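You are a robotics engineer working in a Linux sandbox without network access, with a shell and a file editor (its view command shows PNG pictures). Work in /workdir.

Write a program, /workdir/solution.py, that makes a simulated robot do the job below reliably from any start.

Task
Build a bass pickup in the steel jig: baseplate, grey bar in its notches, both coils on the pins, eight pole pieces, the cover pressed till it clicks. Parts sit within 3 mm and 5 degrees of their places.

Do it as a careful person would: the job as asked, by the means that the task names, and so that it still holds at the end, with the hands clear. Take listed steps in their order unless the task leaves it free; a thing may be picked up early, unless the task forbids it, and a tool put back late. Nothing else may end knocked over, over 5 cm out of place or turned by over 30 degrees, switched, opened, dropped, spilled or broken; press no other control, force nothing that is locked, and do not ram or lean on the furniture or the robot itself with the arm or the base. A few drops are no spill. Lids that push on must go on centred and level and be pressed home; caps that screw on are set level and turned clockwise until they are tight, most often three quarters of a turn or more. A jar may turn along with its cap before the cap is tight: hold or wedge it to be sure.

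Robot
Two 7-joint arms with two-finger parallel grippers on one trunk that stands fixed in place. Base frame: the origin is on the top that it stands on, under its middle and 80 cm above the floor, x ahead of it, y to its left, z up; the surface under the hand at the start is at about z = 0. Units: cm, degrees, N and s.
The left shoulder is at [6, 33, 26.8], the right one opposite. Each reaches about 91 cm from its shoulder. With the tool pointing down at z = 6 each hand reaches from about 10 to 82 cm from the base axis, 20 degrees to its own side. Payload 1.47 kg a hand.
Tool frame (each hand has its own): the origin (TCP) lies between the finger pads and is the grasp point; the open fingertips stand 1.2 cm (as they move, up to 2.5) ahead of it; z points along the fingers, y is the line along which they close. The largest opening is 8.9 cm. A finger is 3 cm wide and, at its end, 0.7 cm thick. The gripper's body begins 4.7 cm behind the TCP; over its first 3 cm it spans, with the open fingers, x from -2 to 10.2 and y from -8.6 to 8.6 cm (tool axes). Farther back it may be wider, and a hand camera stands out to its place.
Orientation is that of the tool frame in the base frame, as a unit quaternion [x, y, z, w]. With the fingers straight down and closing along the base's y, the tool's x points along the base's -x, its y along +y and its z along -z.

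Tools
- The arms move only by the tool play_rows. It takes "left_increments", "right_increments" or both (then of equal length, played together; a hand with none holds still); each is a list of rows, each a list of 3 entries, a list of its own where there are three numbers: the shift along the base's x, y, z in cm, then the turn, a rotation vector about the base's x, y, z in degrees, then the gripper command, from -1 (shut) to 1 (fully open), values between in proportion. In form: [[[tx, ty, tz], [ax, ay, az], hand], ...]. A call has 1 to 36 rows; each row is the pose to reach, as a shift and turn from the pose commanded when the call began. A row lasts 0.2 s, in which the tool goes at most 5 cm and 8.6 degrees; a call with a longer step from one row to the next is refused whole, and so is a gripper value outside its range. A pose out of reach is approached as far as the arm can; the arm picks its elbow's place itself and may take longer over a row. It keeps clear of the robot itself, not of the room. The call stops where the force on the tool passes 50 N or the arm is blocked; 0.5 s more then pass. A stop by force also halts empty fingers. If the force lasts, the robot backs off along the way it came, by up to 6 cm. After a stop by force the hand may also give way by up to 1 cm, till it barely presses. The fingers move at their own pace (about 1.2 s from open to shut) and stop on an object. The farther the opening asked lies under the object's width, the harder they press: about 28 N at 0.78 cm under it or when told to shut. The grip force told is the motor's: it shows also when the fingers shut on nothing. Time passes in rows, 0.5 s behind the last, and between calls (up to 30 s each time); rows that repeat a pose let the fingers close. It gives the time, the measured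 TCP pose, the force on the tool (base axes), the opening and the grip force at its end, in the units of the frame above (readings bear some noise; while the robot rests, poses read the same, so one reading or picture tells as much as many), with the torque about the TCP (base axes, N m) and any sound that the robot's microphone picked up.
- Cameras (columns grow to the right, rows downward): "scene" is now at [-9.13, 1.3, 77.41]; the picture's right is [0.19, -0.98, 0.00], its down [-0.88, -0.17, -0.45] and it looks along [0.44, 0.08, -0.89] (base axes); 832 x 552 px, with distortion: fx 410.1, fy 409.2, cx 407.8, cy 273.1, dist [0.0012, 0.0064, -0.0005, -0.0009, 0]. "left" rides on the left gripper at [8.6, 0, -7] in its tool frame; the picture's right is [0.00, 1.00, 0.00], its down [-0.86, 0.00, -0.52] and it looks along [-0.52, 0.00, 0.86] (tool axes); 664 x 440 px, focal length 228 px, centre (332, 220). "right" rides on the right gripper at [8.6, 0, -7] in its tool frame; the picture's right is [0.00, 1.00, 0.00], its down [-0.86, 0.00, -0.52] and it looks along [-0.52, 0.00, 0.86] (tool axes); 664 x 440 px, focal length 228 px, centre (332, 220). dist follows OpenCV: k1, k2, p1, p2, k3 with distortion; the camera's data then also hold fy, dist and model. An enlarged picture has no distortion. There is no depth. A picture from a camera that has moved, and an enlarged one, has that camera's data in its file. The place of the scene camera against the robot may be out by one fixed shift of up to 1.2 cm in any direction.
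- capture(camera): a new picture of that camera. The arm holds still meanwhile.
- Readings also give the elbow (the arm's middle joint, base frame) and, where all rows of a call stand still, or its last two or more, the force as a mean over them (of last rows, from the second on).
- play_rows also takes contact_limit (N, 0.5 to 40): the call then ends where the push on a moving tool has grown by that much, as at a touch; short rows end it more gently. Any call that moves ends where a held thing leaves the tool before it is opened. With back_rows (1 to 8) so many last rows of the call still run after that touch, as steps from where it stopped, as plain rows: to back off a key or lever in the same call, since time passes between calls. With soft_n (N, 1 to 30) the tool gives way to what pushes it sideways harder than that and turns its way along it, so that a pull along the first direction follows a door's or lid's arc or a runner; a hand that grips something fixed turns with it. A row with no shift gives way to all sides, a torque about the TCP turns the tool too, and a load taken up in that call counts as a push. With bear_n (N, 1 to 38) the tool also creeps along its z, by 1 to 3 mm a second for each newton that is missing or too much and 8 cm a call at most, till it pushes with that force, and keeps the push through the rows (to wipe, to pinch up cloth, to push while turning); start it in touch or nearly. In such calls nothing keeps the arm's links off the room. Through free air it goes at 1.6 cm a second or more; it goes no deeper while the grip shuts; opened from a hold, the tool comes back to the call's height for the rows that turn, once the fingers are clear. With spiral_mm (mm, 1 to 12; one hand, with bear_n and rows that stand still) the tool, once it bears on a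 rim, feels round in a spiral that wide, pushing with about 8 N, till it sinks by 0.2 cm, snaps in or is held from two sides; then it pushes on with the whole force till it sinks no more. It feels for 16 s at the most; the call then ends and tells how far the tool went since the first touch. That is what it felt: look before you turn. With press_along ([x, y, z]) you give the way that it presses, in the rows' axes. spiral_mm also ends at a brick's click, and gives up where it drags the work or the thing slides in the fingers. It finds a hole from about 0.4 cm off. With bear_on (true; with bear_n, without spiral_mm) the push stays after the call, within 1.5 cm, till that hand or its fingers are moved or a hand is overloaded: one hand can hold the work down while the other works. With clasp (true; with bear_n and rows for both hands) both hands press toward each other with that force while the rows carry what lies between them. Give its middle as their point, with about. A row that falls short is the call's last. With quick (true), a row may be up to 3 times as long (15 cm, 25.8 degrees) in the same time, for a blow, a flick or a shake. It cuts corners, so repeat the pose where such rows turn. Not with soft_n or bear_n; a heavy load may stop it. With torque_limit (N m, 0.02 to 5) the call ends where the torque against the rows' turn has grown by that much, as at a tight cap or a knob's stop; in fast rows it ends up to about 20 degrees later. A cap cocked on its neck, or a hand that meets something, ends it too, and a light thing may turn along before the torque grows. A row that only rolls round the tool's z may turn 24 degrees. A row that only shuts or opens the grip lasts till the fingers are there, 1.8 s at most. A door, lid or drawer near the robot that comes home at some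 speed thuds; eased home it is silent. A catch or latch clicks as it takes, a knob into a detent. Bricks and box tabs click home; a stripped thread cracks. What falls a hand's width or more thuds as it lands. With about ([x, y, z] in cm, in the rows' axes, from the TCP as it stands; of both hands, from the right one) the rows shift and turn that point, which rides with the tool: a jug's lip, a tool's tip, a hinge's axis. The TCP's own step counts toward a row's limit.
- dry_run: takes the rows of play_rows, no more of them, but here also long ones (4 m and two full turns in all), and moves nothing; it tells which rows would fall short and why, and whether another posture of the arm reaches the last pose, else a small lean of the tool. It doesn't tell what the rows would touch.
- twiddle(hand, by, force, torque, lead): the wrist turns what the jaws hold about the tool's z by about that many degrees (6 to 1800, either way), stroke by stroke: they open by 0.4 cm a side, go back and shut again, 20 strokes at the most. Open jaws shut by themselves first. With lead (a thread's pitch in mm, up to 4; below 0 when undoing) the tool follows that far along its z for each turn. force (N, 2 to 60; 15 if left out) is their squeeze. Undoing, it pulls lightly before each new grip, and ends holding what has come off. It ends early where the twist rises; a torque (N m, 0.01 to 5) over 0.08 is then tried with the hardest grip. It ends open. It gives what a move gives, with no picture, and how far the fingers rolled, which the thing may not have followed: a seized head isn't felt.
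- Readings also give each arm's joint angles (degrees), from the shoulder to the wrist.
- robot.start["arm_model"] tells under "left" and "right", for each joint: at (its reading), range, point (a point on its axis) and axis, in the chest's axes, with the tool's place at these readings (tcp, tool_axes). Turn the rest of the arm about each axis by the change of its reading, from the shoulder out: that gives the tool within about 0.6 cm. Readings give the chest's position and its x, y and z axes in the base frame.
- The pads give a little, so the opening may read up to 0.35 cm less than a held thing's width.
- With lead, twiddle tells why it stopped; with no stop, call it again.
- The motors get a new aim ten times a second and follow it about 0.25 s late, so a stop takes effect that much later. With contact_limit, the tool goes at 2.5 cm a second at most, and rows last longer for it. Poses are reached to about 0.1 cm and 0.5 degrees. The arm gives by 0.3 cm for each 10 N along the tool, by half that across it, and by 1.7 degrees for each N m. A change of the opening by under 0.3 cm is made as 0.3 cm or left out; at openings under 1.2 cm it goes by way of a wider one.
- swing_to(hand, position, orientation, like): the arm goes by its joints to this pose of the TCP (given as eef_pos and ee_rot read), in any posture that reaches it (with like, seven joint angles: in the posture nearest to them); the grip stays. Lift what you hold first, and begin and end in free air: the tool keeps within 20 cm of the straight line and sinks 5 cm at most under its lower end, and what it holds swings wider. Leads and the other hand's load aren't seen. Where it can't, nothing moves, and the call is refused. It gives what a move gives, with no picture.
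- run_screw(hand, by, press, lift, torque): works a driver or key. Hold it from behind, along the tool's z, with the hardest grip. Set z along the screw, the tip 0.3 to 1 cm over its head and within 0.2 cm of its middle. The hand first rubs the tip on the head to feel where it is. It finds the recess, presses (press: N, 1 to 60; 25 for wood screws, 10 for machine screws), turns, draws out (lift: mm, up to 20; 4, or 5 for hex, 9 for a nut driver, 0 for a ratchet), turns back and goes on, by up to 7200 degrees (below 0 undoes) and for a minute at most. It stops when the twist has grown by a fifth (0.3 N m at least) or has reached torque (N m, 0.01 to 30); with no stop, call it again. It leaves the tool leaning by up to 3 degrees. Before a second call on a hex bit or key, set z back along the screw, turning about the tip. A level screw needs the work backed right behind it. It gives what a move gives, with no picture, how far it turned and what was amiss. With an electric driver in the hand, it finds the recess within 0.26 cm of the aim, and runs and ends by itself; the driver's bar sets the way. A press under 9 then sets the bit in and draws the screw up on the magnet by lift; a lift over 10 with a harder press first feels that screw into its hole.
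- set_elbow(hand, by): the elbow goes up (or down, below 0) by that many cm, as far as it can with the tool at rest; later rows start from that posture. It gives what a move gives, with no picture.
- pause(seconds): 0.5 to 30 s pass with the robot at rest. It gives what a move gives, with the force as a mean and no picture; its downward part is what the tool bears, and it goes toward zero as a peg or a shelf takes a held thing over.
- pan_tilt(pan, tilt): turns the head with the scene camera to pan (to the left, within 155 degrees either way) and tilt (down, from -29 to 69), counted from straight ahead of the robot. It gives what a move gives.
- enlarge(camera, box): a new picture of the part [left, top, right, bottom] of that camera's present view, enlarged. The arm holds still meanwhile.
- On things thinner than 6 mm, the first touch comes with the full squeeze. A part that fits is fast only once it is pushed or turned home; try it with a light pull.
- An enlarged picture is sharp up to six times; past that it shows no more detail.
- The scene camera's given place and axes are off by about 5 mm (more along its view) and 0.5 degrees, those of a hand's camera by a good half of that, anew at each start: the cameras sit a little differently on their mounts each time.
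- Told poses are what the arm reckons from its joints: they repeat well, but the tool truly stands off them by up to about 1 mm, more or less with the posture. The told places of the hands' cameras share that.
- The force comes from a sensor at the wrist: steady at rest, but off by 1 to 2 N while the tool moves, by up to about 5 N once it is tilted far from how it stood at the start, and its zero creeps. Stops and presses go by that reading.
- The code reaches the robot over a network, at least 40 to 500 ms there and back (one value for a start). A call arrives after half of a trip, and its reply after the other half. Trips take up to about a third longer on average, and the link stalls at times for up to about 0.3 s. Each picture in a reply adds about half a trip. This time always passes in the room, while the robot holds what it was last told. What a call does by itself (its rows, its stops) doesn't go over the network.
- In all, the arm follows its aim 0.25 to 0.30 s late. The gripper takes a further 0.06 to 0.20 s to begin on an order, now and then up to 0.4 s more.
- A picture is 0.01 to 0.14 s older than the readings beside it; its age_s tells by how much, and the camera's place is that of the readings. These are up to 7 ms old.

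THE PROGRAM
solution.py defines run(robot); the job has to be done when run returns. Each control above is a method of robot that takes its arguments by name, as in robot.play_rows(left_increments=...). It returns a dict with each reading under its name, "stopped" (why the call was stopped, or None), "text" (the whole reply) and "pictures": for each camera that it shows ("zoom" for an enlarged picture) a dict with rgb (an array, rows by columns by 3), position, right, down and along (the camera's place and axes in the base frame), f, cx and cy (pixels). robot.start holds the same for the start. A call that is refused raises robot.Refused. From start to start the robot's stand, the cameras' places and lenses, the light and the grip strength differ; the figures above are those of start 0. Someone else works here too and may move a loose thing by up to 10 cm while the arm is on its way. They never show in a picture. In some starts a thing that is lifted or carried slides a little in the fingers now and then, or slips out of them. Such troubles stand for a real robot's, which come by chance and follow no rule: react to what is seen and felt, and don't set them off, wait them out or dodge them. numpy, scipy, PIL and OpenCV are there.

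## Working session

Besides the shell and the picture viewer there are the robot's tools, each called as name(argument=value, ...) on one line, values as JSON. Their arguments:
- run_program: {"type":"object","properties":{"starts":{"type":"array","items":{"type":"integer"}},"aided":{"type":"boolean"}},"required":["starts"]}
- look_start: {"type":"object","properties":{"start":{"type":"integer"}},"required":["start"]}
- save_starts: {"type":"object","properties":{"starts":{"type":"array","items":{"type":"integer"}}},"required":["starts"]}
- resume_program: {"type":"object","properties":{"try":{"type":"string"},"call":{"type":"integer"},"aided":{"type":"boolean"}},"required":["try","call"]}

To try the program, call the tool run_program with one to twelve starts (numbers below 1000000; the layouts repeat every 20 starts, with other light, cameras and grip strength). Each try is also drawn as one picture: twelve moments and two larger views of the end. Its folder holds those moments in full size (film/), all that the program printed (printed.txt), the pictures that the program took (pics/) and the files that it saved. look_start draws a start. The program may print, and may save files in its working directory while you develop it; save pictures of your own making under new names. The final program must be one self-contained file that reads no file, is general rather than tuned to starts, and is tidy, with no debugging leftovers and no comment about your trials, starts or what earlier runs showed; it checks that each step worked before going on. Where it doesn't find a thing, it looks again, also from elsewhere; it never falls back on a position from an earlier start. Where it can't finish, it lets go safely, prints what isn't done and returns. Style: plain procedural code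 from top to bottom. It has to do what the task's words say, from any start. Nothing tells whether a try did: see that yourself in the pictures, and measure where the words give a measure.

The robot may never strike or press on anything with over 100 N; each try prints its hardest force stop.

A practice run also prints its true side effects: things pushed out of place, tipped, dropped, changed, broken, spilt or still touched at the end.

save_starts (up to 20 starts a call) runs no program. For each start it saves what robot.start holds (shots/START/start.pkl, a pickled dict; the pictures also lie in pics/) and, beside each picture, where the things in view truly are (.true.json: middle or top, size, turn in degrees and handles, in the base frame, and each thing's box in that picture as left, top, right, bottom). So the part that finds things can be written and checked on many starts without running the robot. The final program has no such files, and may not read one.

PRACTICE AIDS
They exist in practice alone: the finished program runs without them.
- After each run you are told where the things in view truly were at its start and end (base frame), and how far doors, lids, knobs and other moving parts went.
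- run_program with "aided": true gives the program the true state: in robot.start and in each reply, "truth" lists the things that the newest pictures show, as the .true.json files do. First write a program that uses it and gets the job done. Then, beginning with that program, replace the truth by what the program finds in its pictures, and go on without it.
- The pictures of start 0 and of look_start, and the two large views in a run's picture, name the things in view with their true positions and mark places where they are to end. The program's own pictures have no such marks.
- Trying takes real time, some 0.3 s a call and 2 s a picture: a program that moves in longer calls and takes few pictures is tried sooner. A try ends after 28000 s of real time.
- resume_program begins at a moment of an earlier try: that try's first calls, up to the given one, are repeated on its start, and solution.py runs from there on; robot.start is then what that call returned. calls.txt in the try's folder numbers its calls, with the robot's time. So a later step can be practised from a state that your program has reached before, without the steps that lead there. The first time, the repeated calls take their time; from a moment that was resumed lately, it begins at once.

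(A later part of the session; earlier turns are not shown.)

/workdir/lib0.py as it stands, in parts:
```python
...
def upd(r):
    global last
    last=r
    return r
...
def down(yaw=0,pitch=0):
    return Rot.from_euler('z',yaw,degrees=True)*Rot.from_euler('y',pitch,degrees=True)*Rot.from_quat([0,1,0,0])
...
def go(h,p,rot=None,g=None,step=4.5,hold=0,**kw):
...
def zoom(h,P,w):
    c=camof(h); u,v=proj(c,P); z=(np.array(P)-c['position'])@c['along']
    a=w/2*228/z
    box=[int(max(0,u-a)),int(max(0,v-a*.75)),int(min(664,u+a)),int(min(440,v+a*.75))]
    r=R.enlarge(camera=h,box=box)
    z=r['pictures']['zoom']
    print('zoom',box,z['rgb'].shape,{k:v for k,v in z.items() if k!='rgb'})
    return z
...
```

```bash
cd /workdir; ls runs/002_start0 runs/002_start0/*/; cat runs/002_start0/calls.txt; head -40 runs/002_start0/printed.txt
cat > mont.py <<'EOF'
import sys,cv2,numpy as np,os
out=sys.argv[1]; cols=int(sys.argv[2]); fs=sys.argv[3:]
ims=[]
for f in fs:
    im=cv2.imread(f); im=cv2.resize(im,(664,440)) if im.shape[:2]!=(440,664) else im
    cv2.putText(im,os.path.basename(f),(5,15),0,.5,(0,0,255),1); ims.append(im)
while len(ims)%cols: ims.append(np.zeros_like(ims[0]))
cv2.imwrite(out,np.vstack([np.hstack(ims[i:i+cols]) for i in range(0,len(ims),cols)]))
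EOF
python3 mont.py v/a.png 2 $(ls runs/002_start0/pics/*zoom*.png | head -6);python3 mont.py v/b.png 2 $(ls runs/002_start0/pics/*zoom*.png | tail -n +7)
```

```text
runs/002_start0:
calls.txt
film
film.png
pics
printed.txt
solution.py

runs/002_start0/film/:
00_0s.png
01_0s.png
02_6s.png
03_6s.png
04_12s.png
05_12s.png
06_17s.png
07_17s.png
08_22s.png
09_22s.png
10_23s.png
11_23s.png

runs/002_start0/pics/:
000_left.json
000_left.png
000_right.json
000_right.png
000_scene.json
000_scene.png
002_zoom.json
002_zoom.png
004_zoom.json
004_zoom.png
006_zoom.json
006_zoom.png
009_zoom.json
009_zoom.png
011_zoom.json
011_zoom.png
012_zoom.json
012_zoom.png
013_zoom.json
013_zoom.png
016_zoom.json
016_zoom.png
019_zoom.json
019_zoom.png
022_zoom.json
022_zoom.png
024_zoom.json
024_zoom.png
026_zoom.json
026_zoom.png
029_zoom.json
029_zoom.png
030_right.json
030_right.png
1 1.6 s play_rows
2 1.8 s enlarge
3 3.0 s play_rows
4 3.1 s enlarge
5 4.3 s play_rows
6 4.5 s enlarge
7 6.1 s play_rows
8 6.3 s enlarge
9 8.7 s play_rows
10 8.8 s enlarge
11 9.1 s enlarge
12 9.3 s enlarge
13 11.7 s play_rows
14 11.8 s enlarge
15 13.8 s play_rows
16 15.5 s play_rows
17 15.7 s enlarge
18 17.1 s play_rows
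19 17.2 s enlarge
20 18.6 s play_rows
21 18.8 s enlarge
22 20.4 s play_rows
23 20.6 s enlarge
24 22.1 s play_rows
25 22.3 s enlarge
26 22.5 s capture
left go [35.62 31.5  12.72] -> [35.61, 31.54, 12.65] [0.001, 0.991, 0.002, -0.13] None [0.2, -0.1, -0.4] 8.9 1.6 []
t: 1.6
left_eef_pos: [35.61, 31.54, 12.65]
left_ee_rot: [0.001, 0.991, 0.002, -0.13]
left_wrist_force: [0.2, -0.1, -0.4]
left_ft_torque: [0.02, 0.04, -0.01]
left_gripper_width: 8.9
left_finger_force: 0.1
left_joint angles: [81.2, -48.4, -73.0, 143.4, -41.1, 77.7, -140.5]
left_elbow: [7.79, 54.41, 47.41]
right_eef_pos: [37.86, -10.09, 33.6]
right_ee_rot: [0.001, 1.0, 0.0, 0.0]
right_wrist_force: [0.0, 0.0, 0.1]
right_ft_torque: [0.0, 0.0, 0.0]
right_gripper_width: 8.9
right_finger_force: 0.1
right_joint angles: [47.7, -17.1, -10.1, 116.3, -3.0, 80.5, -141.4]
right_elbow: [4.2, -36.29, 56.3]
left joints allow a turn about the tool's z of: [50.0, -350.0]
chest position: [-0.01, 0.02, 26.8]
chest axes: [[1.0, 0.0, 0.0], [0.0, 1.0, 0.0], [0.0, 0.0, 1.0]]
head pan, tilt: [10.7, 63.2]
zoom [251, 160, 411, 280] (440, 664, 3) {'position': array([29.1 , 31.46, 21.68]), 'right': array([0.0018, 1.    , 0.0045]), 'down': array([ 0.9604, -0.003 ,  0.2787]), 'along': array([ 0.2787,  0.0038, -0.9604]), 'f': 835.8, 'cx': 335.7, 'cy': 220.0, 'age_s': 0.025}
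left go [27.62 31.5  12.72] -> [27.63, 31.45, 12.75] [-0.003, 0.992, 0.001, -0.129] None [0.4, 0.1, -0.3] 8.9 3.0 []
zoom [258, 163, 406, 275] (440, 664, 3) {'position': array([21.15, 31.38, 21.77]), 'right': array([-0.0078,  1.    ,  0.0019]), 'down': array([0.9602, 0.0069, 0.2793]), 'along': array([ 0.2793,  0.0039, -0.9602]), 'f': 895.5, 'cx': 332.0, 'cy': 223.9, 'age_s': 0.052}
left go [21.72 31.5  12.72] -> [21.71, 31.58, 12.7] [0.001, 0.992, -0.003, -0.129] None [0.2, -0.2, -0.1] 8.9 4.3 []
zoom [257, 164, 406, 275] (440, 664, 3) {'position': array([15.15, 31.59, 21.7 ]), 'right': array([ 9.0e-04,  1.0e+00, -5.6e-03]), 'down': array([9.599e-01, 8.000e-04, 2.804e-01]), 'along': array([ 0.2804, -0.0057, -0.9599]), 'f': 903.6, 'cx': 334.0, 'cy': 222.0, 'age_s': 0.032}
left go [30.39 31.5  11.81] -> [30.38, 31.41, 11.91] [0.001, 0.992, 0.001, 0.126] None [0.2, -0.1, 0.0] 8.9 6.1 []
zoom [253, 160, 412, 279] (440, 664, 3) {'position': array([20.27, 31.38, 16.48]), 'right': array([2.0e-04, 1.0e+00, 3.8e-03]), 'down': array([ 0.6968, -0.0028,  0.7172]), 'along': array([ 0.7173,  0.0025, -0.6968]), 'f': 842.9, 'cx': 330.2, 'cy': 221.8, 'age_s': 0.051}
left go [32.55 27.77 11.81] -> [32.58, 27.78, 11.77] [-0.496, 0.858, 0.066, 0.115] None [-0.2, 0.1, -0.5] 8.9 8.7 []
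zoom [252, 159, 412, 279] (440, 664, 3) {'position': array([27.48, 18.96, 16.29]), 'right': array([-8.662e-01,  4.998e-01,  4.000e-04]), 'down': array([0.3447, 0.597 , 0.7243]), 'along': array([ 0.3619,  0.6276, -0.6894]), 'f': 835.8, 'cx': 332.0, 'cy': 223.7, 'age_s': 0.028}
zoom [331, 112, 518, 253] (440, 664, 3) {'position': array([27.47, 18.97, 16.29]), 'right': array([-8.658e-01,  5.006e-01,  4.000e-04]), 'down': array([0.3454, 0.5969, 0.7241]), 'along': array([ 0.3623,  0.627 , -0.6896]), 'f': 711.4, 'cx': 43.3, 'cy': 337.0, 'age_s': 0.024}
zoom [409, 66, 623, 226] (440, 664, 3) {'position': array([27.47, 18.97, 16.29]), 'right': array([-8.656e-01,  5.008e-01,  4.000e-04]), 'down': array([0.3456, 0.597 , 0.7239]), 'along': array([ 0.3624,  0.6268, -0.6898]), 'f': 626.9, 'cx': -174.0, 'cy': 423.5, 'age_s': 0.02}
left go [26.45  8.5  13.11] -> [26.44, 8.51, 13.13] [0.0, 1.0, 0.0, 0.0] None [-0.3, -0.3, -0.3] 8.9 11.7 []
zoom [229, 143, 434, 296] (440, 664, 3) {'position': array([17.83,  8.5 , 20.13]), 'right': array([-6.e-04,  1.e+00, -7.e-04]), 'down': array([0.8557, 0.0009, 0.5177]), 'along': array([ 5.177e-01, -3.000e-04, -8.557e-01]), 'f': 655.6, 'cx': 333.4, 'cy': 221.4, 'age_s': 0.02}
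left go [35 30 25] -> [34.93, 30.02, 24.92] [-0.001, 1.0, -0.004, 0.0] None [-0.4, 0.3, -0.7] 8.9 13.8 []
right go [33.03 -5.   13.26] -> [33.01, -4.97, 13.29] [0.0, 0.996, -0.002, -0.087] None [0.4, 0.2, 0.6] 8.9 15.5 []
zoom [252, 160, 411, 279] (440, 664, 3) {'position': array([25.9 , -4.89, 21.62]), 'right': array([-3.0e-04,  1.0e+00, -1.6e-03]), 'down': array([9.326e-01, 9.000e-04, 3.611e-01]), 'along': array([ 0.3611, -0.0013, -0.9326]), 'f': 842.9, 'cx': 333.8, 'cy': 221.8, 'age_s': 0.042}
right go [ 33.03 -15.    13.26] -> [33.03, -15.05, 13.25] [-0.001, 0.996, 0.002, -0.086] None [0.3, 0.4, 0.0] 8.9 17.1 []
zoom [252, 159, 411, 279] (440, 664, 3) {'position': array([ 25.91, -15.06,  21.6 ]), 'right': array([-5.0e-04,  1.0e+00,  5.5e-03]), 'down': array([ 0.9318, -0.0015,  0.363 ]), 'along': array([ 0.363 ,  0.0053, -0.9318]), 'f': 835.8, 'cx': 333.8, 'cy': 223.7, 'age_s': 0.044}
```

View /workdir/v/a.png

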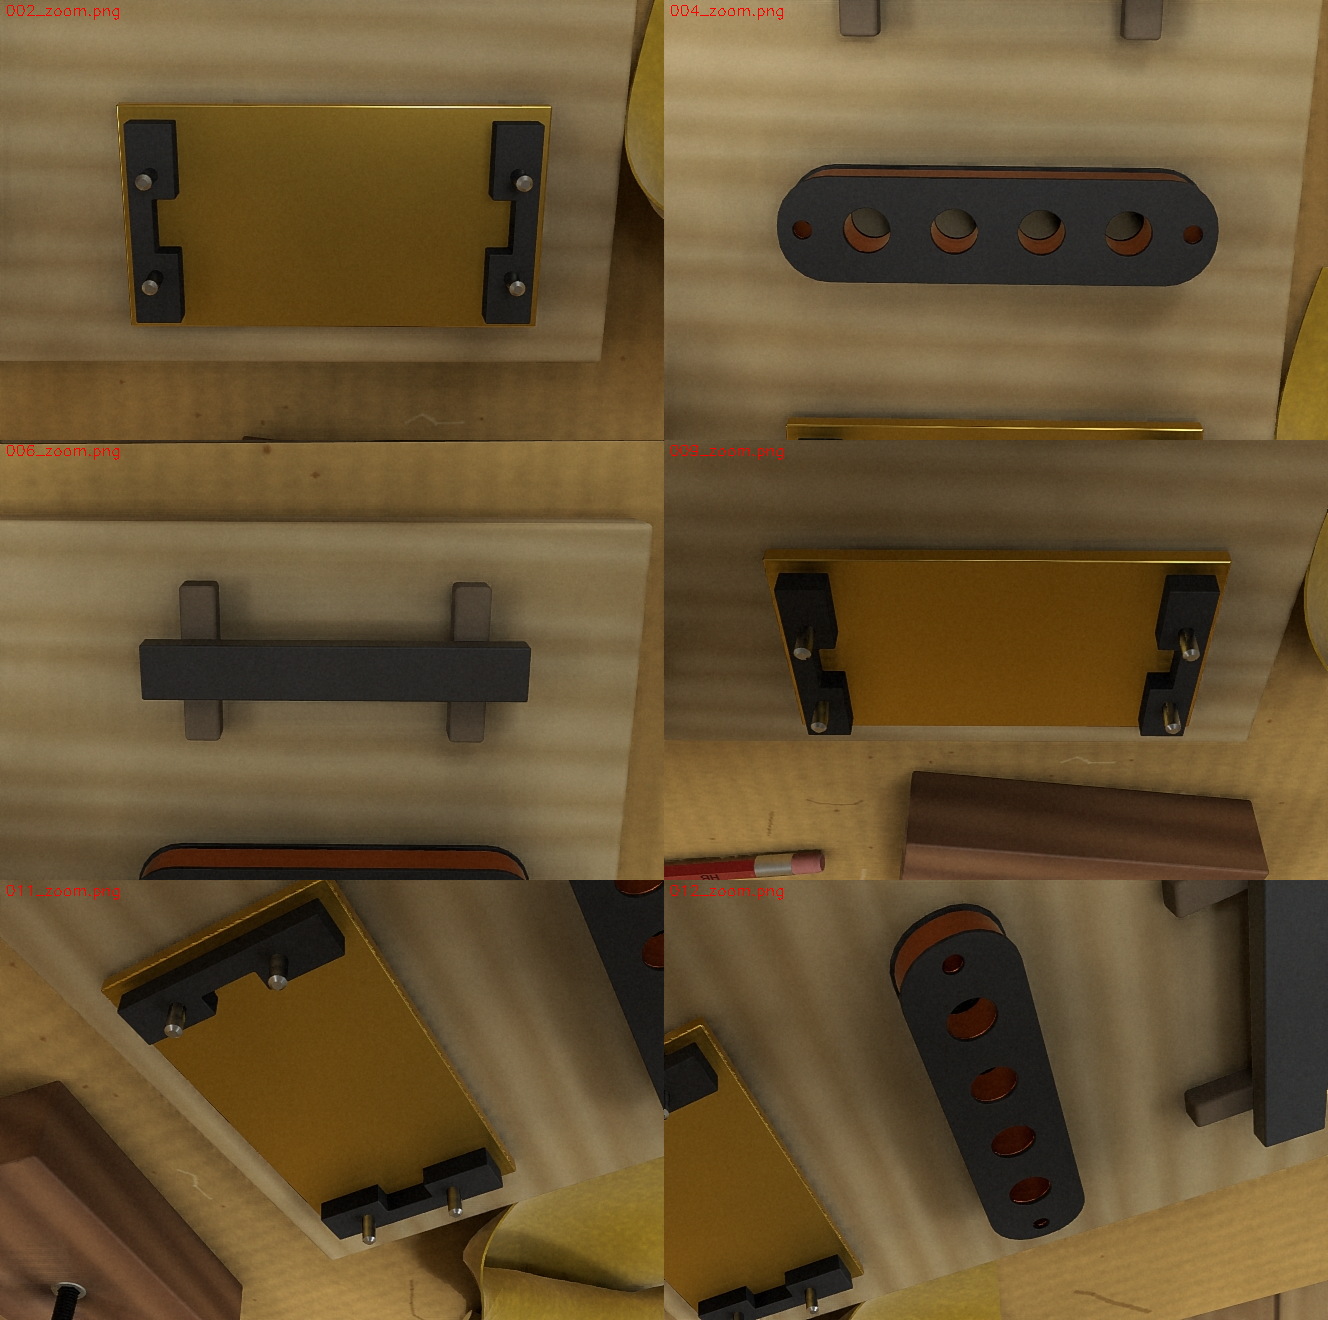

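View /workdir/v/b.png

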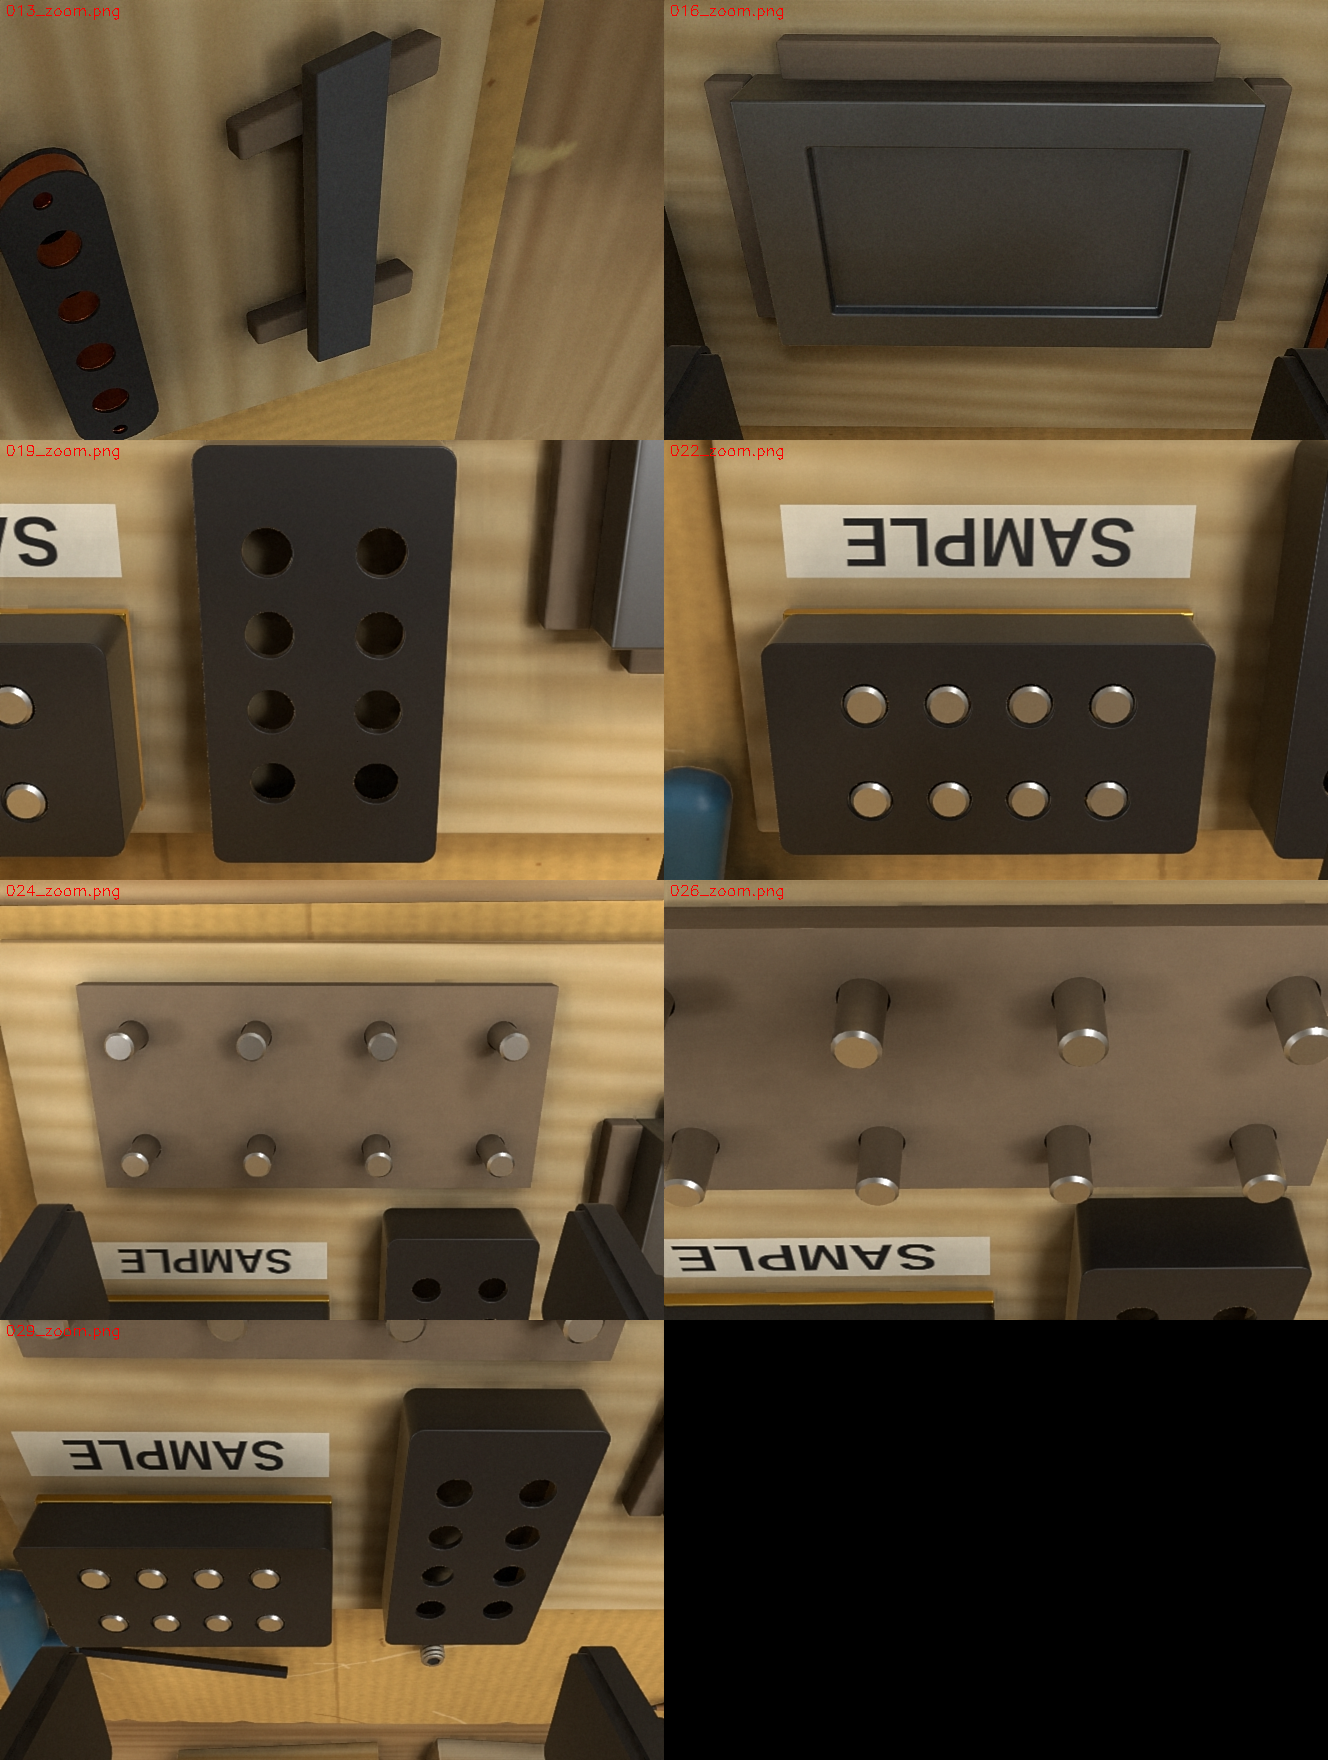

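```bash
cd /workdir; cat > tl.py <<'EOF'
import numpy as np, cv2, json, glob, os
def load(f):
    f=f[:-4] if f.endswith('.png') else f
    c=json.load(open(f+'.json'))
    for k in ('position','right','down','along'): c[k]=np.array(c[k],float)
    c['rgb']=cv2.imread(f+'.png')[:,:,::-1].copy()
    return c
def proj(c,P):
    d=np.array(P,float)-c['position']
    z=d@c['along']
    return np.stack([c['cx']+c['f']*(d@c['right'])/z, c['cy']+c['f']*(d@c['down'])/z],-1)
def ray(c,u,v):
    d=c['along']+c['right']*(u-c['cx'])/c['f']+c['down']*(v-c['cy'])/c['f']
    return d/np.linalg.norm(d)
def back(c,u,v,z):
    d=ray(c,u,v); return c['position']+d*(z-c['position'][2])/d[2]
def tri(obs):
    A=np.zeros((3,3)); b=np.zeros(3)
    for c,u,v in obs:
        d=ray(c,u,v); M=np.eye(3)-np.outer(d,d); A+=M; b+=M@c['position']
    return np.linalg.solve(A,b)
def ortho(c,cen,z,w,h,s=80):
    ys=cen[1]+(np.arange(int(w*s))-w*s/2)/s; xs=cen[0]+(np.arange(int(h*s))-h*s/2)/s
    X,Y=np.meshgrid(xs,ys,indexing='ij')
    uv=proj(c,np.stack([X,Y,0*X+z],-1)).astype(np.float32)
    return cv2.remap(c['rgb'],uv[...,0],uv[...,1],cv2.INTER_CUBIC)
EOF
python3 -c "
from tl import *
np.set_printoptions(precision=3,suppress=True)
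P='runs/002_start0/pics/'
a=load(P+'002_zoom');b=load(P+'009_zoom');c=load(P+'011_zoom')
for n,pa,pb in [('pin',(143,182),(802-664,652-440)),('pin',(524,183),(1191-664,654-440)),('pin',(150,288),(819-664,724-440)),('pin',(517,288),(1173-664,726-440)),('corner',(118,105),(764-664,560-440)),('corner',(551,108),(1230-664,562-440)),('blk',(124,125),(775-664,587-440)),('blk',(176,125),(831-664,587-440))]:
    print(n,tri([(a,*pa),(b,*pb)]))
d=load(P+'004_zoom')
for u,v in [(801,229),(867,230),(954,232),(1041,232),(1129,233),(1193,234),(778,229),(1218,232),(843,230),(891,230),(791,229),(812,229),(1000,179),(1000,285)]: print(back(d,u-664,v,2.9))
d=load(P+'016_zoom')
for u,v in [(731,101),(1266,106),(779,346),(1212,347),(806,147),(1190,150),(831,314),(1162,316)]: print(back(d,u-664,v,3.8))
d=load(P+'019_zoom')
for u,v in [(267,553),(382,553),(269,635),(380,635),(271,711),(378,711),(272,783),(376,783),(241,553),(293,553)]: print(back(d,u,v-440,3.8))
"

```

```text
pin [33.532 27.171  3.276]
pin [33.565 35.79   3.341]
pin [36.123 27.146  3.184]
pin [36.113 35.789  3.291]
corner [31.978 26.395  1.972]
corner [32.077 36.638  1.961]
blk [32.38  26.626  2.411]
blk [32.384 27.842  2.412]
[26.787 27.173  2.9  ]
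[26.799 28.622  2.9  ]
[26.831 30.534  2.9  ]
[26.817 32.448  2.9  ]
[26.826 34.387  2.9  ]
[26.839 35.798  2.9  ]
[26.79  26.668  2.9  ]
[26.789 36.345  2.9  ]
[26.803 28.095  2.9  ]
[26.795 29.149  2.9  ]
[26.788 26.953  2.9  ]
[26.785 27.414  2.9  ]
[25.627 31.535  2.9  ]
[28.063 31.557  2.9  ]
[24.029  1.511  3.8  ]
[24.155 15.556  3.8  ]
[32.509  1.312  3.8  ]
[32.535 15.561  3.8  ]
[25.346  3.278  3.8  ]
[25.426 13.751  3.8  ]
[31.161  3.199  3.8  ]
[31.23  13.745  3.8  ]
[30.282 -6.358  3.8  ]
[30.28  -3.875  3.8  ]
[32.157 -6.366  3.8  ]
[32.155 -3.881  3.8  ]
[34.025 -6.371  3.8  ]
[34.023 -3.889  3.8  ]
[35.922 -6.397  3.8  ]
[35.919 -3.901  3.8  ]
[30.282 -6.92   3.8  ]
[30.281 -5.797  3.8  ]
```

```bash
cd /workdir; cat lib0.py > solution.py; cat >> solution.py <<'EOF'
def run(robot):
    global R
    R=robot; upd(robot.start)
    h='left'
    P=(21.0,21,8)
    for i in range(5): go(h,P,down(0))
    r=upd(robot.pause(seconds=1)); print(r[h+'_eef_pos'],r[h+'_ee_rot'])
    for i in range(3): go(h,(21.1,21,8),down(0),hold=2)
    for i in range(3): go(h,(21.0,21,8),down(0),hold=2)
    # fingertip reach
    for g in (-1,-.8,-.6,-.4,0,.25,.5,.75,1):
        r=go(h,(22.5,20,5.0),down(0),g=g,hold=6)
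        r=go(h,(22.5,20,2),down(0),step=.15,contact_limit=3)
        print('   G',g,r[h+'_gripper_width'],r[h+'_eef_pos'],r[h+'_wrist_force'],r['stopped'])
        r=upd(robot.pause(seconds=.5)); print('   ',r[h+'_eef_pos'],r[h+'_wrist_force'])
        if g==-1: print(r['text'])
        r=go(h,(22.5,20,5.0),down(0))
        robot.capture(camera=h)
    go(h,(28.2,8.5,12),down(0))
    for y in (-45,-90,-135,-180,-135,-90,-45,0,45,90):
        r=go(h,(28.2,8.5,12),down(y)); print(r['left_joint angles'],r['text'].split('allow')[-1][:60])
        zoom(h,(28.2,8.5,3.8),18)
EOF
```

```text
(no output)
```

run_program(starts=[0])

```text
start 0: the program ran to its end; ended at 95 s after 78 calls; force stops 0; side effects: none; picture: runs/003_start0/film.png
truly, at the start (base frame, cm): brass baseplate middle [34.7, 31.5, 2.5], turned -90.0 degrees; grey bar middle [20.8, 31.5, 2.6], turned -90.0 degrees; copper coil middle [26.7, 31.5, 2.2], turned -90.0 degrees; copper coil middle [31.7, 21.0, 2.2], turned 0.0 degrees; pole piece middle [20.7, -4.0, 2.7], turned -90.0 degrees; pole piece middle [20.7, -8.2, 2.7], turned -90.0 degrees; pole piece middle [20.7, -12.4, 2.7], turned -90.0 degrees; pole piece middle [20.7, -16.6, 2.7], turned -90.0 degrees; pole piece middle [24.9, -4.0, 2.7], turned -90.0 degrees; pole piece middle [24.9, -8.2, 2.7], turned -90.0 degrees; pole piece middle [24.9, -12.4, 2.7], turned -90.0 degrees; pole piece middle [24.9, -16.6, 2.7], turned -90.0 degrees; black pickup cover middle [33.0, -5.0, 2.7], turned 0.0 degrees; black neck bolt middle [45.0, 34.0, 4.0], turned -98.0 degrees; mahogany trial block middle [45.0, 34.0, 1.8], turned -98.0 degrees; pencil middle [47.5, 17.0, 0.8], turned -82.0 degrees
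truly, at the end (base frame, cm): brass baseplate middle [34.7, 31.4, 2.5], turned -90.0 degrees; grey bar middle [20.8, 31.5, 2.6], turned -90.0 degrees; copper coil middle [26.7, 31.5, 2.2], turned -90.0 degrees; copper coil middle [31.7, 20.9, 2.2], turned 0.0 degrees; pole piece middle [20.7, -4.0, 2.7], turned -90.0 degrees; pole piece middle [20.7, -8.2, 2.7], turned -90.0 degrees; pole piece middle [20.7, -12.4, 2.7], turned -90.0 degrees; pole piece middle [20.7, -16.6, 2.7], turned -90.0 degrees; pole piece middle [24.9, -4.0, 2.7], turned -90.0 degrees; pole piece middle [24.9, -8.2, 2.7], turned -90.0 degrees; pole piece middle [24.9, -12.4, 2.7], turned -90.0 degrees; pole piece middle [24.9, -16.6, 2.7], turned -90.0 degrees; black pickup cover middle [33.0, -5.1, 2.7], turned 0.0 degrees; steel pickup jig middle [28.2, 8.4, 2.7], turned -90.0 degrees; pickup assembly board middle [28.2, 8.4, 2.3], turned -90.0 degrees; cardboard sheet middle [33.8, 8.0, 0.2], turned -89.0 degrees
: 324.5, 'cy': 247.5, 'age_s': 0.038}
left go [28.2  8.5 12. ] -> [28.22, 8.5, 11.95] [0.708, 0.706, 0.001, -0.004] None [-0.2, 0.1, -0.4] 8.9 85.9 []
[143.0, -108.4, -66.8, 145.2, -81.3, 118.4, -163.4]  a turn about the tool's z of: [10.0, -360.0]
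chest position
zoom [214, 126, 449, 302] (440, 664, 3) {'position': array([28.33, 17.08, 19.  ]), 'right': array([ 1.    , -0.0043, -0.0052]), 'down': array([-0.001 , -0.8593,  0.5115]), 'along': array([-0.0066, -0.5115, -0.8593]), 'f': 569.9, 'cx': 333.2, 'cy': 235.0, 'age_s': 0.041}
left go [28.2  8.5 12. ] -> [28.16, 8.6, 12.02] [0.382, 0.924, 0.002, 0.003] None [-0.2, -0.1, -0.4] 8.9 88.0 []
[136.7, -93.7, -70.4, 146.6, -75.8, 103.9, -120.6]  a turn about the tool's z of: [50.0, -340.0]
chest position
zoom [213, 126, 448, 301] (440, 664, 3) {'position': array([22.03, 14.64, 19.01]), 'right': array([0.7066, 0.7075, 0.0066]), 'down': array([ 0.6022, -0.6063,  0.5195]), 'along': array([ 0.3715, -0.3632, -0.8545]), 'f': 573.1, 'cx': 335.8, 'cy': 236.3, 'age_s': 0.026}
left go [28.2  8.5 12. ] -> [28.21, 8.45, 12.0] [0.002, 1.0, 0.0, 0.0] None [-0.3, -0.2, -0.4] 8.9 90.2 []
[135.2, -89.4, -71.3, 146.5, -73.9, 99.7, -77.0]  a turn about the tool's z of: [100.0, -300.0]
chest positio
zoom [215, 125, 450, 301] (440, 664, 3) {'position': array([19.59,  8.49, 19.  ]), 'right': array([0.0047, 1.    , 0.001 ]), 'down': array([ 0.8555, -0.0046,  0.5177]), 'along': array([ 0.5177, -0.0017, -0.8555]), 'f': 569.9, 'cx': 330.8, 'cy': 237.5, 'age_s': 0.027}
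left go [28.2  8.5 12. ] -> [28.19, 8.48, 12.01] [-0.384, 0.923, -0.001, 0.001] None [-0.4, -0.2, -0.7] 8.9 92.3 []
[133.4, -84.5, -71.9, 146.9, -71.9, 95.1, -32.8]  a turn about the tool's z of: [140.0, -250.0]
chest positio
zoom [214, 125, 449, 301] (440, 664, 3) {'position': array([22.08,  2.36, 18.99]), 'right': array([-0.7081,  0.7061, -0.0026]), 'down': array([0.6023, 0.6061, 0.5194]), 'along': array([ 0.3683,  0.3662, -0.8545]), 'f': 569.9, 'cx': 333.2, 'cy': 237.5, 'age_s': 0.028}
left go [28.2  8.5 12. ] -> [28.24, 8.49, 11.98] [0.708, -0.706, 0.0, -0.003] None [0.1, -0.3, -0.6] 8.9 94.5 []
[131.7, -78.9, -72.5, 147.1, -69.5, 90.1, 10.7]  a turn about the tool's z of: [190.0, -200.0]
chest positio
zoom [215, 124, 450, 301] (440, 664, 3) {'position': array([28.26, -0.17, 18.96]), 'right': array([-1.    , -0.0015, -0.004 ]), 'down': array([-0.0035,  0.8538,  0.5207]), 'along': array([ 0.0026,  0.5207, -0.8538]), 'f': 566.7, 'cx': 330.8, 'cy': 238.6, 'age_s': 0.046}
```

```bash
cd /workdir; grep -v ^zoom $(ls -d runs/* | tail -1)/printed.txt
```

```text
left go [21. 21.  8.] -> [21.01, 21.04, 8.01] [0.001, 1.0, 0.001, 0.001] None [0.2, -0.3, -0.3] 8.9 2.1 []
left go [21. 21.  8.] -> [20.97, 21.03, 7.99] [0.001, 1.0, 0.0, 0.0] None [-0.1, -0.4, -0.2] 8.9 3.0 []
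left go [21. 21.  8.] -> [20.99, 20.91, 8.0] [-0.004, 1.0, 0.0, 0.0] None [0.0, -0.1, -0.1] 8.9 3.9 []
left go [21. 21.  8.] -> [20.96, 21.01, 8.02] [0.001, 1.0, 0.0, 0.0] None [0.0, -0.3, -0.3] 8.9 4.8 []
left go [21. 21.  8.] -> [21.07, 21.03, 7.99] [0.0, 1.0, 0.0, 0.0] None [-0.2, -0.2, 0.0] 8.9 5.7 []
[21.07, 21.02, 7.99] [0.001, 1.0, 0.0, 0.0]
left go [21.1 21.   8. ] -> [21.07, 21.02, 7.99] [0.001, 1.0, 0.0, 0.0] None [-0.2, 0.1, -0.1] 8.9 8.7 []
left go [21.1 21.   8. ] -> [21.07, 21.02, 7.99] [0.001, 1.0, 0.0, 0.0] None [-0.2, 0.1, -0.2] 8.9 10.0 []
left go [21.1 21.   8. ] -> [21.18, 20.94, 8.01] [0.001, 1.0, 0.0, 0.0] None [-0.1, 0.0, -0.3] 8.9 11.3 []
left go [21. 21.  8.] -> [20.94, 20.99, 7.98] [-0.004, 1.0, 0.0, 0.0] None [-0.1, 0.1, 0.0] 8.9 12.6 []
left go [21. 21.  8.] -> [21.04, 21.01, 7.98] [0.001, 1.0, 0.0, 0.0] None [0.2, -0.2, -0.3] 8.9 13.9 []
left go [21. 21.  8.] -> [21.04, 21.01, 7.98] [0.001, 1.0, 0.0, 0.0] None [0.2, 0.0, -0.2] 8.9 15.2 []
left go [22.5 20.   5. ] -> [22.46, 20.03, 5.09] [-0.003, 1.0, -0.001, -0.002] None [0.0, 0.3, -0.3] 0.0 17.4 []
left go [22.5 20.   2. ] -> [22.48, 19.97, 4.04] [-0.003, 1.0, -0.001, -0.001] stopped in row 9 (left hand): the force on the tool changed by as much as was asked; the commanded pose now lies on the row's line, as far along as the tool got [-0.4, -0.4, 0.5] 0.0 19.9 []
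   G -1 0.0 [22.48, 19.97, 4.04] [-0.4, -0.4, 0.5] stopped in row 9 (left hand): the force on the tool changed by as much as was asked; the commanded pose now lies on the row's line, as far along as the tool got
    [22.48, 19.97, 4.04] [-0.3, -0.3, 0.1]
t: 21.0
left_eef_pos: [22.48, 19.97, 4.04]
left_ee_rot: [-0.003, 1.0, -0.001, -0.002]
left_wrist_force: [-0.3, -0.3, 0.1]
left_mean force: [-0.19, -0.43, 0.18]
left_ft_torque: [0.01, -0.02, 0.0]
left_gripper_width: 0.0
left_finger_force: 22.8
left_joint angles: [74.3, -39.7, -54.7, 177.3, -51.9, 41.3, -109.0]
left_elbow: [5.71, 49.9, 51.3]
right_eef_pos: [37.86, -10.1, 33.6]
right_ee_rot: [0.001, 1.0, 0.0, 0.0]
right_wrist_force: [0.3, 0.3, 0.2]
right_mean force: [0.26, 0.3, 0.16]
right_ft_torque: [-0.04, 0.05, 0.01]
right_gripper_width: 8.9
right_finger_force: 0.2
right_joint angles: [47.7, -17.1, -10.1, 116.3, -3.0, 80.5, -141.4]
right_elbow: [4.2, -36.29, 56.3]
chest position: [-0.01, 0.02, 26.8]
chest axes: [[1.0, 0.0, 0.0], [0.0, 1.0, 0.0], [0.0, 0.0, 1.0]]
head pan, tilt: [10.7, 63.2]
left go [22.5 20.   5. ] -> [22.49, 19.98, 5.02] [0.002, 1.0, -0.001, 0.003] None [0.0, 0.0, -0.2] 0.0 21.9 []
left go [22.5 20.   5. ] -> [22.52, 20.02, 5.01] [0.002, 1.0, -0.001, -0.001] None [0.0, -0.2, -0.3] 0.99 24.3 []
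left go [22.5 20.   2. ] -> [22.53, 20.06, 4.09] [0.002, 1.0, -0.001, -0.001] stopped in row 8 (left hand): the force on the tool changed by as much as was asked; the commanded pose now lies on the row's line, as far along as the tool got [0.1, 0.1, -0.4] 0.38 26.6 []
   G -0.8 0.38 [22.53, 20.06, 4.09] [0.1, 0.1, -0.4] stopped in row 8 (left hand): the force on the tool changed by as much as was asked; the commanded pose now lies on the row's line, as far along as the tool got
    [22.54, 20.06, 4.1] [0.3, 0.1, 0.1]
left go [22.5 20.   5. ] -> [22.52, 20.0, 5.03] [-0.003, 1.0, -0.001, -0.001] None [0.0, -0.1, -0.7] 0.93 28.6 []
left go [22.5 20.   5. ] -> [22.4, 19.93, 5.01] [0.002, 1.0, 0.004, 0.003] None [0.4, 0.2, -0.5] 1.79 31.0 []
left go [22.5 20.   2. ] -> [22.5, 19.99, 4.11] [0.002, 1.0, 0.0, 0.002] stopped in row 8 (left hand): the force on the tool changed by as much as was asked; the commanded pose now lies on the row's line, as far along as the tool got [-0.3, -0.2, 0.3] 1.82 33.3 []
   G -0.6 1.82 [22.5, 19.99, 4.11] [-0.3, -0.2, 0.3] stopped in row 8 (left hand): the force on the tool changed by as much as was asked; the commanded pose now lies on the row's line, as far along as the tool got
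    [22.49, 19.99, 4.11] [0.0, 0.0, 0.0]
left go [22.5 20.   5. ] -> [22.47, 19.98, 5.04] [-0.003, 1.0, -0.001, -0.001] None [-0.3, -0.2, 0.2] 1.79 35.4 []
left go [22.5 20.   5. ] -> [22.54, 20.01, 4.94] [0.002, 1.0, 0.004, -0.002] None [0.0, -0.2, -0.2] 2.59 37.8 []
left go [22.5 20.   2. ] -> [22.53, 19.98, 4.1] [0.001, 1.0, 0.0, -0.002] stopped in row 8 (left hand): the force on the tool changed by as much as was asked; the commanded pose now lies on the row's line, as far along as the tool got [-0.2, -0.3, 0.9] 2.59 40.1 []
   G -0.4 2.59 [22.53, 19.98, 4.1] [-0.2, -0.3, 0.9] stopped in row 8 (left hand): the force on the tool changed by as much as was asked; the commanded pose now lies on the row's line, as far along as the tool got
    [22.54, 19.98, 4.1] [-0.1, -0.3, 0.2]
left go [22.5 20.   5. ] -> [22.48, 20.01, 5.04] [-0.003, 1.0, 0.0, 0.003] None [0.1, -0.3, -0.6] 2.62 42.2 []
left go [22.5 20.   5. ] -> [22.5, 20.02, 4.94] [0.002, 1.0, 0.0, -0.002] None [-0.1, -0.3, -0.6] 4.42 44.5 []
left go [22.5 20.   2. ] -> [22.5, 19.98, 3.96] [0.002, 1.0, 0.0, -0.002] stopped in row 9 (left hand): the force on the tool changed by as much as was asked; the commanded pose now lies on the row's line, as far along as the tool got [-0.2, 0.0, 0.1] 4.45 47.0 []
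   G 0 4.45 [22.5, 19.98, 3.96] [-0.2, 0.0, 0.1] stopped in row 9 (left hand): the force on the tool changed by as much as was asked; the commanded pose now lies on the row's line, as far along as the tool got
    [22.51, 19.98, 3.96] [0.1, 0.0, -0.3]
left go [22.5 20.   5. ] -> [22.45, 19.99, 4.93] [0.002, 1.0, 0.001, 0.003] None [-0.2, -0.1, -0.3] 4.45 49.0 []
left go [22.5 20.   5. ] -> [22.53, 20.08, 5.08] [-0.004, 1.0, 0.0, -0.002] None [-0.3, 0.0, -0.8] 5.5 51.4 []
left go [22.5 20.   2. ] -> [22.54, 20.05, 4.54] [-0.004, 1.0, -0.001, -0.002] stopped in row 6 (left hand): the force on the tool changed by as much as was asked; the commanded pose now lies on the row's line, as far along as the tool got [-0.3, 0.5, 0.9] 5.5 53.2 []
   G 0.25 5.5 [22.54, 20.05, 4.54] [-0.3, 0.5, 0.9] stopped in row 6 (left hand): the force on the tool changed by as much as was asked; the commanded pose now lies on the row's line, as far along as the tool got
    [22.55, 20.05, 4.54] [-0.4, 0.0, 0.9]
left go [22.5 20.   5. ] -> [22.42, 20.05, 4.93] [0.002, 1.0, 0.0, 0.003] None [-0.2, 0.1, -0.5] 5.5 55.3 []
left go [22.5 20.   5. ] -> [22.57, 19.96, 5.06] [0.002, 1.0, 0.0, -0.002] None [0.1, 0.2, -0.5] 6.66 57.6 []
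left go [22.5 20.   2. ] -> [22.5, 19.95, 3.56] [-0.002, 1.0, 0.0, -0.002] stopped in row 12 (left hand): the force on the tool changed by as much as was asked; the commanded pose now lies on the row's line, as far along as the tool got [0.0, -0.2, 0.2] 6.66 60.8 []
   G 0.5 6.66 [22.5, 19.95, 3.56] [0.0, -0.2, 0.2] stopped in row 12 (left hand): the force on the tool changed by as much as was asked; the commanded pose now lies on the row's line, as far along as the tool got
    [22.5, 19.95, 3.56] [0.2, -0.2, 0.1]
left go [22.5 20.   5. ] -> [22.46, 20.03, 4.93] [0.003, 1.0, 0.001, 0.003] None [0.1, 0.2, -0.1] 6.66 62.9 []
left go [22.5 20.   5. ] -> [22.52, 19.99, 5.01] [-0.003, 1.0, 0.002, -0.002] None [0.2, 2.0, -1.6] 7.74 65.2 []
left go [22.5 20.   2. ] -> [22.52, 19.99, 4.67] [-0.002, 1.0, 0.001, -0.003] stopped in row 5 (left hand): the force on the tool changed by as much as was asked; the commanded pose now lies on the row's line, as far along as the tool got [-0.8, 1.3, -0.9] 7.81 66.9 []
   G 0.75 7.81 [22.52, 19.99, 4.67] [-0.8, 1.3, -0.9] stopped in row 5 (left hand): the force on the tool changed by as much as was asked; the commanded pose now lies on the row's line, as far along as the tool got
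    [22.55, 19.97, 4.69] [-0.7, 1.6, -1.2]
left go [22.5 20.   5. ] -> [22.46, 20.01, 5.05] [0.001, 1.0, -0.002, 0.003] None [0.0, 0.4, 0.0] 7.84 69.0 []
left go [22.5 20.   5. ] -> [22.54, 20.02, 4.97] [0.002, 1.0, 0.002, -0.003] None [-1.2, 0.2, -0.4] 8.9 71.3 []
left go [22.5 20.   2. ] -> [22.54, 20.01, 4.94] [0.001, 1.0, 0.002, -0.003] stopped in row 3 (left hand): the force on the tool changed by as much as was asked; the commanded pose now lies on the row's line, as far along as the tool got [-0.5, -0.4, -0.2] 8.9 72.5 []
   G 1 8.9 [22.54, 20.01, 4.94] [-0.5, -0.4, -0.2] stopped in row 3 (left hand): the force on the tool changed by as much as was asked; the commanded pose now lies on the row's line, as far along as the tool got
    [22.54, 20.01, 4.94] [-0.3, -0.2, -0.1]
left go [22.5 20.   5. ] -> [22.51, 19.97, 4.98] [0.001, 1.0, -0.002, 0.003] None [-0.1, -0.2, -0.4] 8.9 74.6 []
left go [28.2  8.5 12. ] -> [28.2, 8.44, 12.0] [-0.004, 1.0, -0.001, -0.001] None [-0.1, 0.1, -0.4] 8.9 76.5 []
left go [28.2  8.5 12. ] -> [28.23, 8.56, 12.0] [0.385, 0.923, 0.001, 0.002] None [-0.2, -0.2, -0.9] 8.9 78.4 []
[105.8, -31.8, -58.9, 152.2, -35.6, 51.2, -150.1]  a turn about the tool's z of: [40.0, -360.0]
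chest position
left go [28.2  8.5 12. ] -> [28.18, 8.5, 12.01] [0.708, 0.707, 0.0, -0.002] None [0.1, 0.0, -0.5] 8.9 80.6 []
[125.9, -62.4, -72.5, 148.2, -60.8, 75.4, -175.6]  a turn about the tool's z of: [0.0, -360.0]
chest position:
left go [28.2  8.5 12. ] -> [28.05, 8.46, 12.05] [0.785, 0.619, 0.001, -0.001] None [0.1, 0.1, -0.1] 8.9 82.2 []
[146.8, -115.7, -63.8, 145.4, -84.3, 125.8, -175.5]  a turn about the tool's z of: [0.0, -350.0]
chest position:
left go [28.2  8.5 12. ] -> [27.92, 8.45, 12.08] [0.787, 0.616, 0.002, -0.002] None [-0.5, 0.1, 0.0] 8.9 83.4 []
[147.0, -115.5, -63.8, 145.5, -84.1, 125.8, -175.7]  a turn about the tool's z of: [0.0, -350.0]
chest position:
left go [28.2  8.5 12. ] -> [27.86, 8.32, 12.17] [0.787, 0.616, 0.003, -0.001] None [-0.4, 0.2, -0.5] 8.9 84.5 []
[147.3, -115.3, -63.7, 145.3, -84.0, 125.7, -175.4]  a turn about the tool's z of: [0.0, -350.0]
chest position:
left go [28.2  8.5 12. ] -> [28.22, 8.5, 11.95] [0.708, 0.706, 0.001, -0.004] None [-0.2, 0.1, -0.4] 8.9 85.9 []
[143.0, -108.4, -66.8, 145.2, -81.3, 118.4, -163.4]  a turn about the tool's z of: [10.0, -360.0]
chest position
left go [28.2  8.5 12. ] -> [28.16, 8.6, 12.02] [0.382, 0.924, 0.002, 0.003] None [-0.2, -0.1, -0.4] 8.9 88.0 []
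[136.7, -93.7, -70.4, 146.6, -75.8, 103.9, -120.6]  a turn about the tool's z of: [50.0, -340.0]
chest position
left go [28.2  8.5 12. ] -> [28.21, 8.45, 12.0] [0.002, 1.0, 0.0, 0.0] None [-0.3, -0.2, -0.4] 8.9 90.2 []
[135.2, -89.4, -71.3, 146.5, -73.9, 99.7, -77.0]  a turn about the tool's z of: [100.0, -300.0]
chest positio
left go [28.2  8.5 12. ] -> [28.19, 8.48, 12.01] [-0.384, 0.923, -0.001, 0.001] None [-0.4, -0.2, -0.7] 8.9 92.3 []
[133.4, -84.5, -71.9, 146.9, -71.9, 95.1, -32.8]  a turn about the tool's z of: [140.0, -250.0]
chest positio
left go [28.2  8.5 12. ] -> [28.24, 8.49, 11.98] [0.708, -0.706, 0.0, -0.003] None [0.1, -0.3, -0.6] 8.9 94.5 []
[131.7, -78.9, -72.5, 147.1, -69.5, 90.1, 10.7]  a turn about the tool's z of: [190.0, -200.0]
chest positio
```

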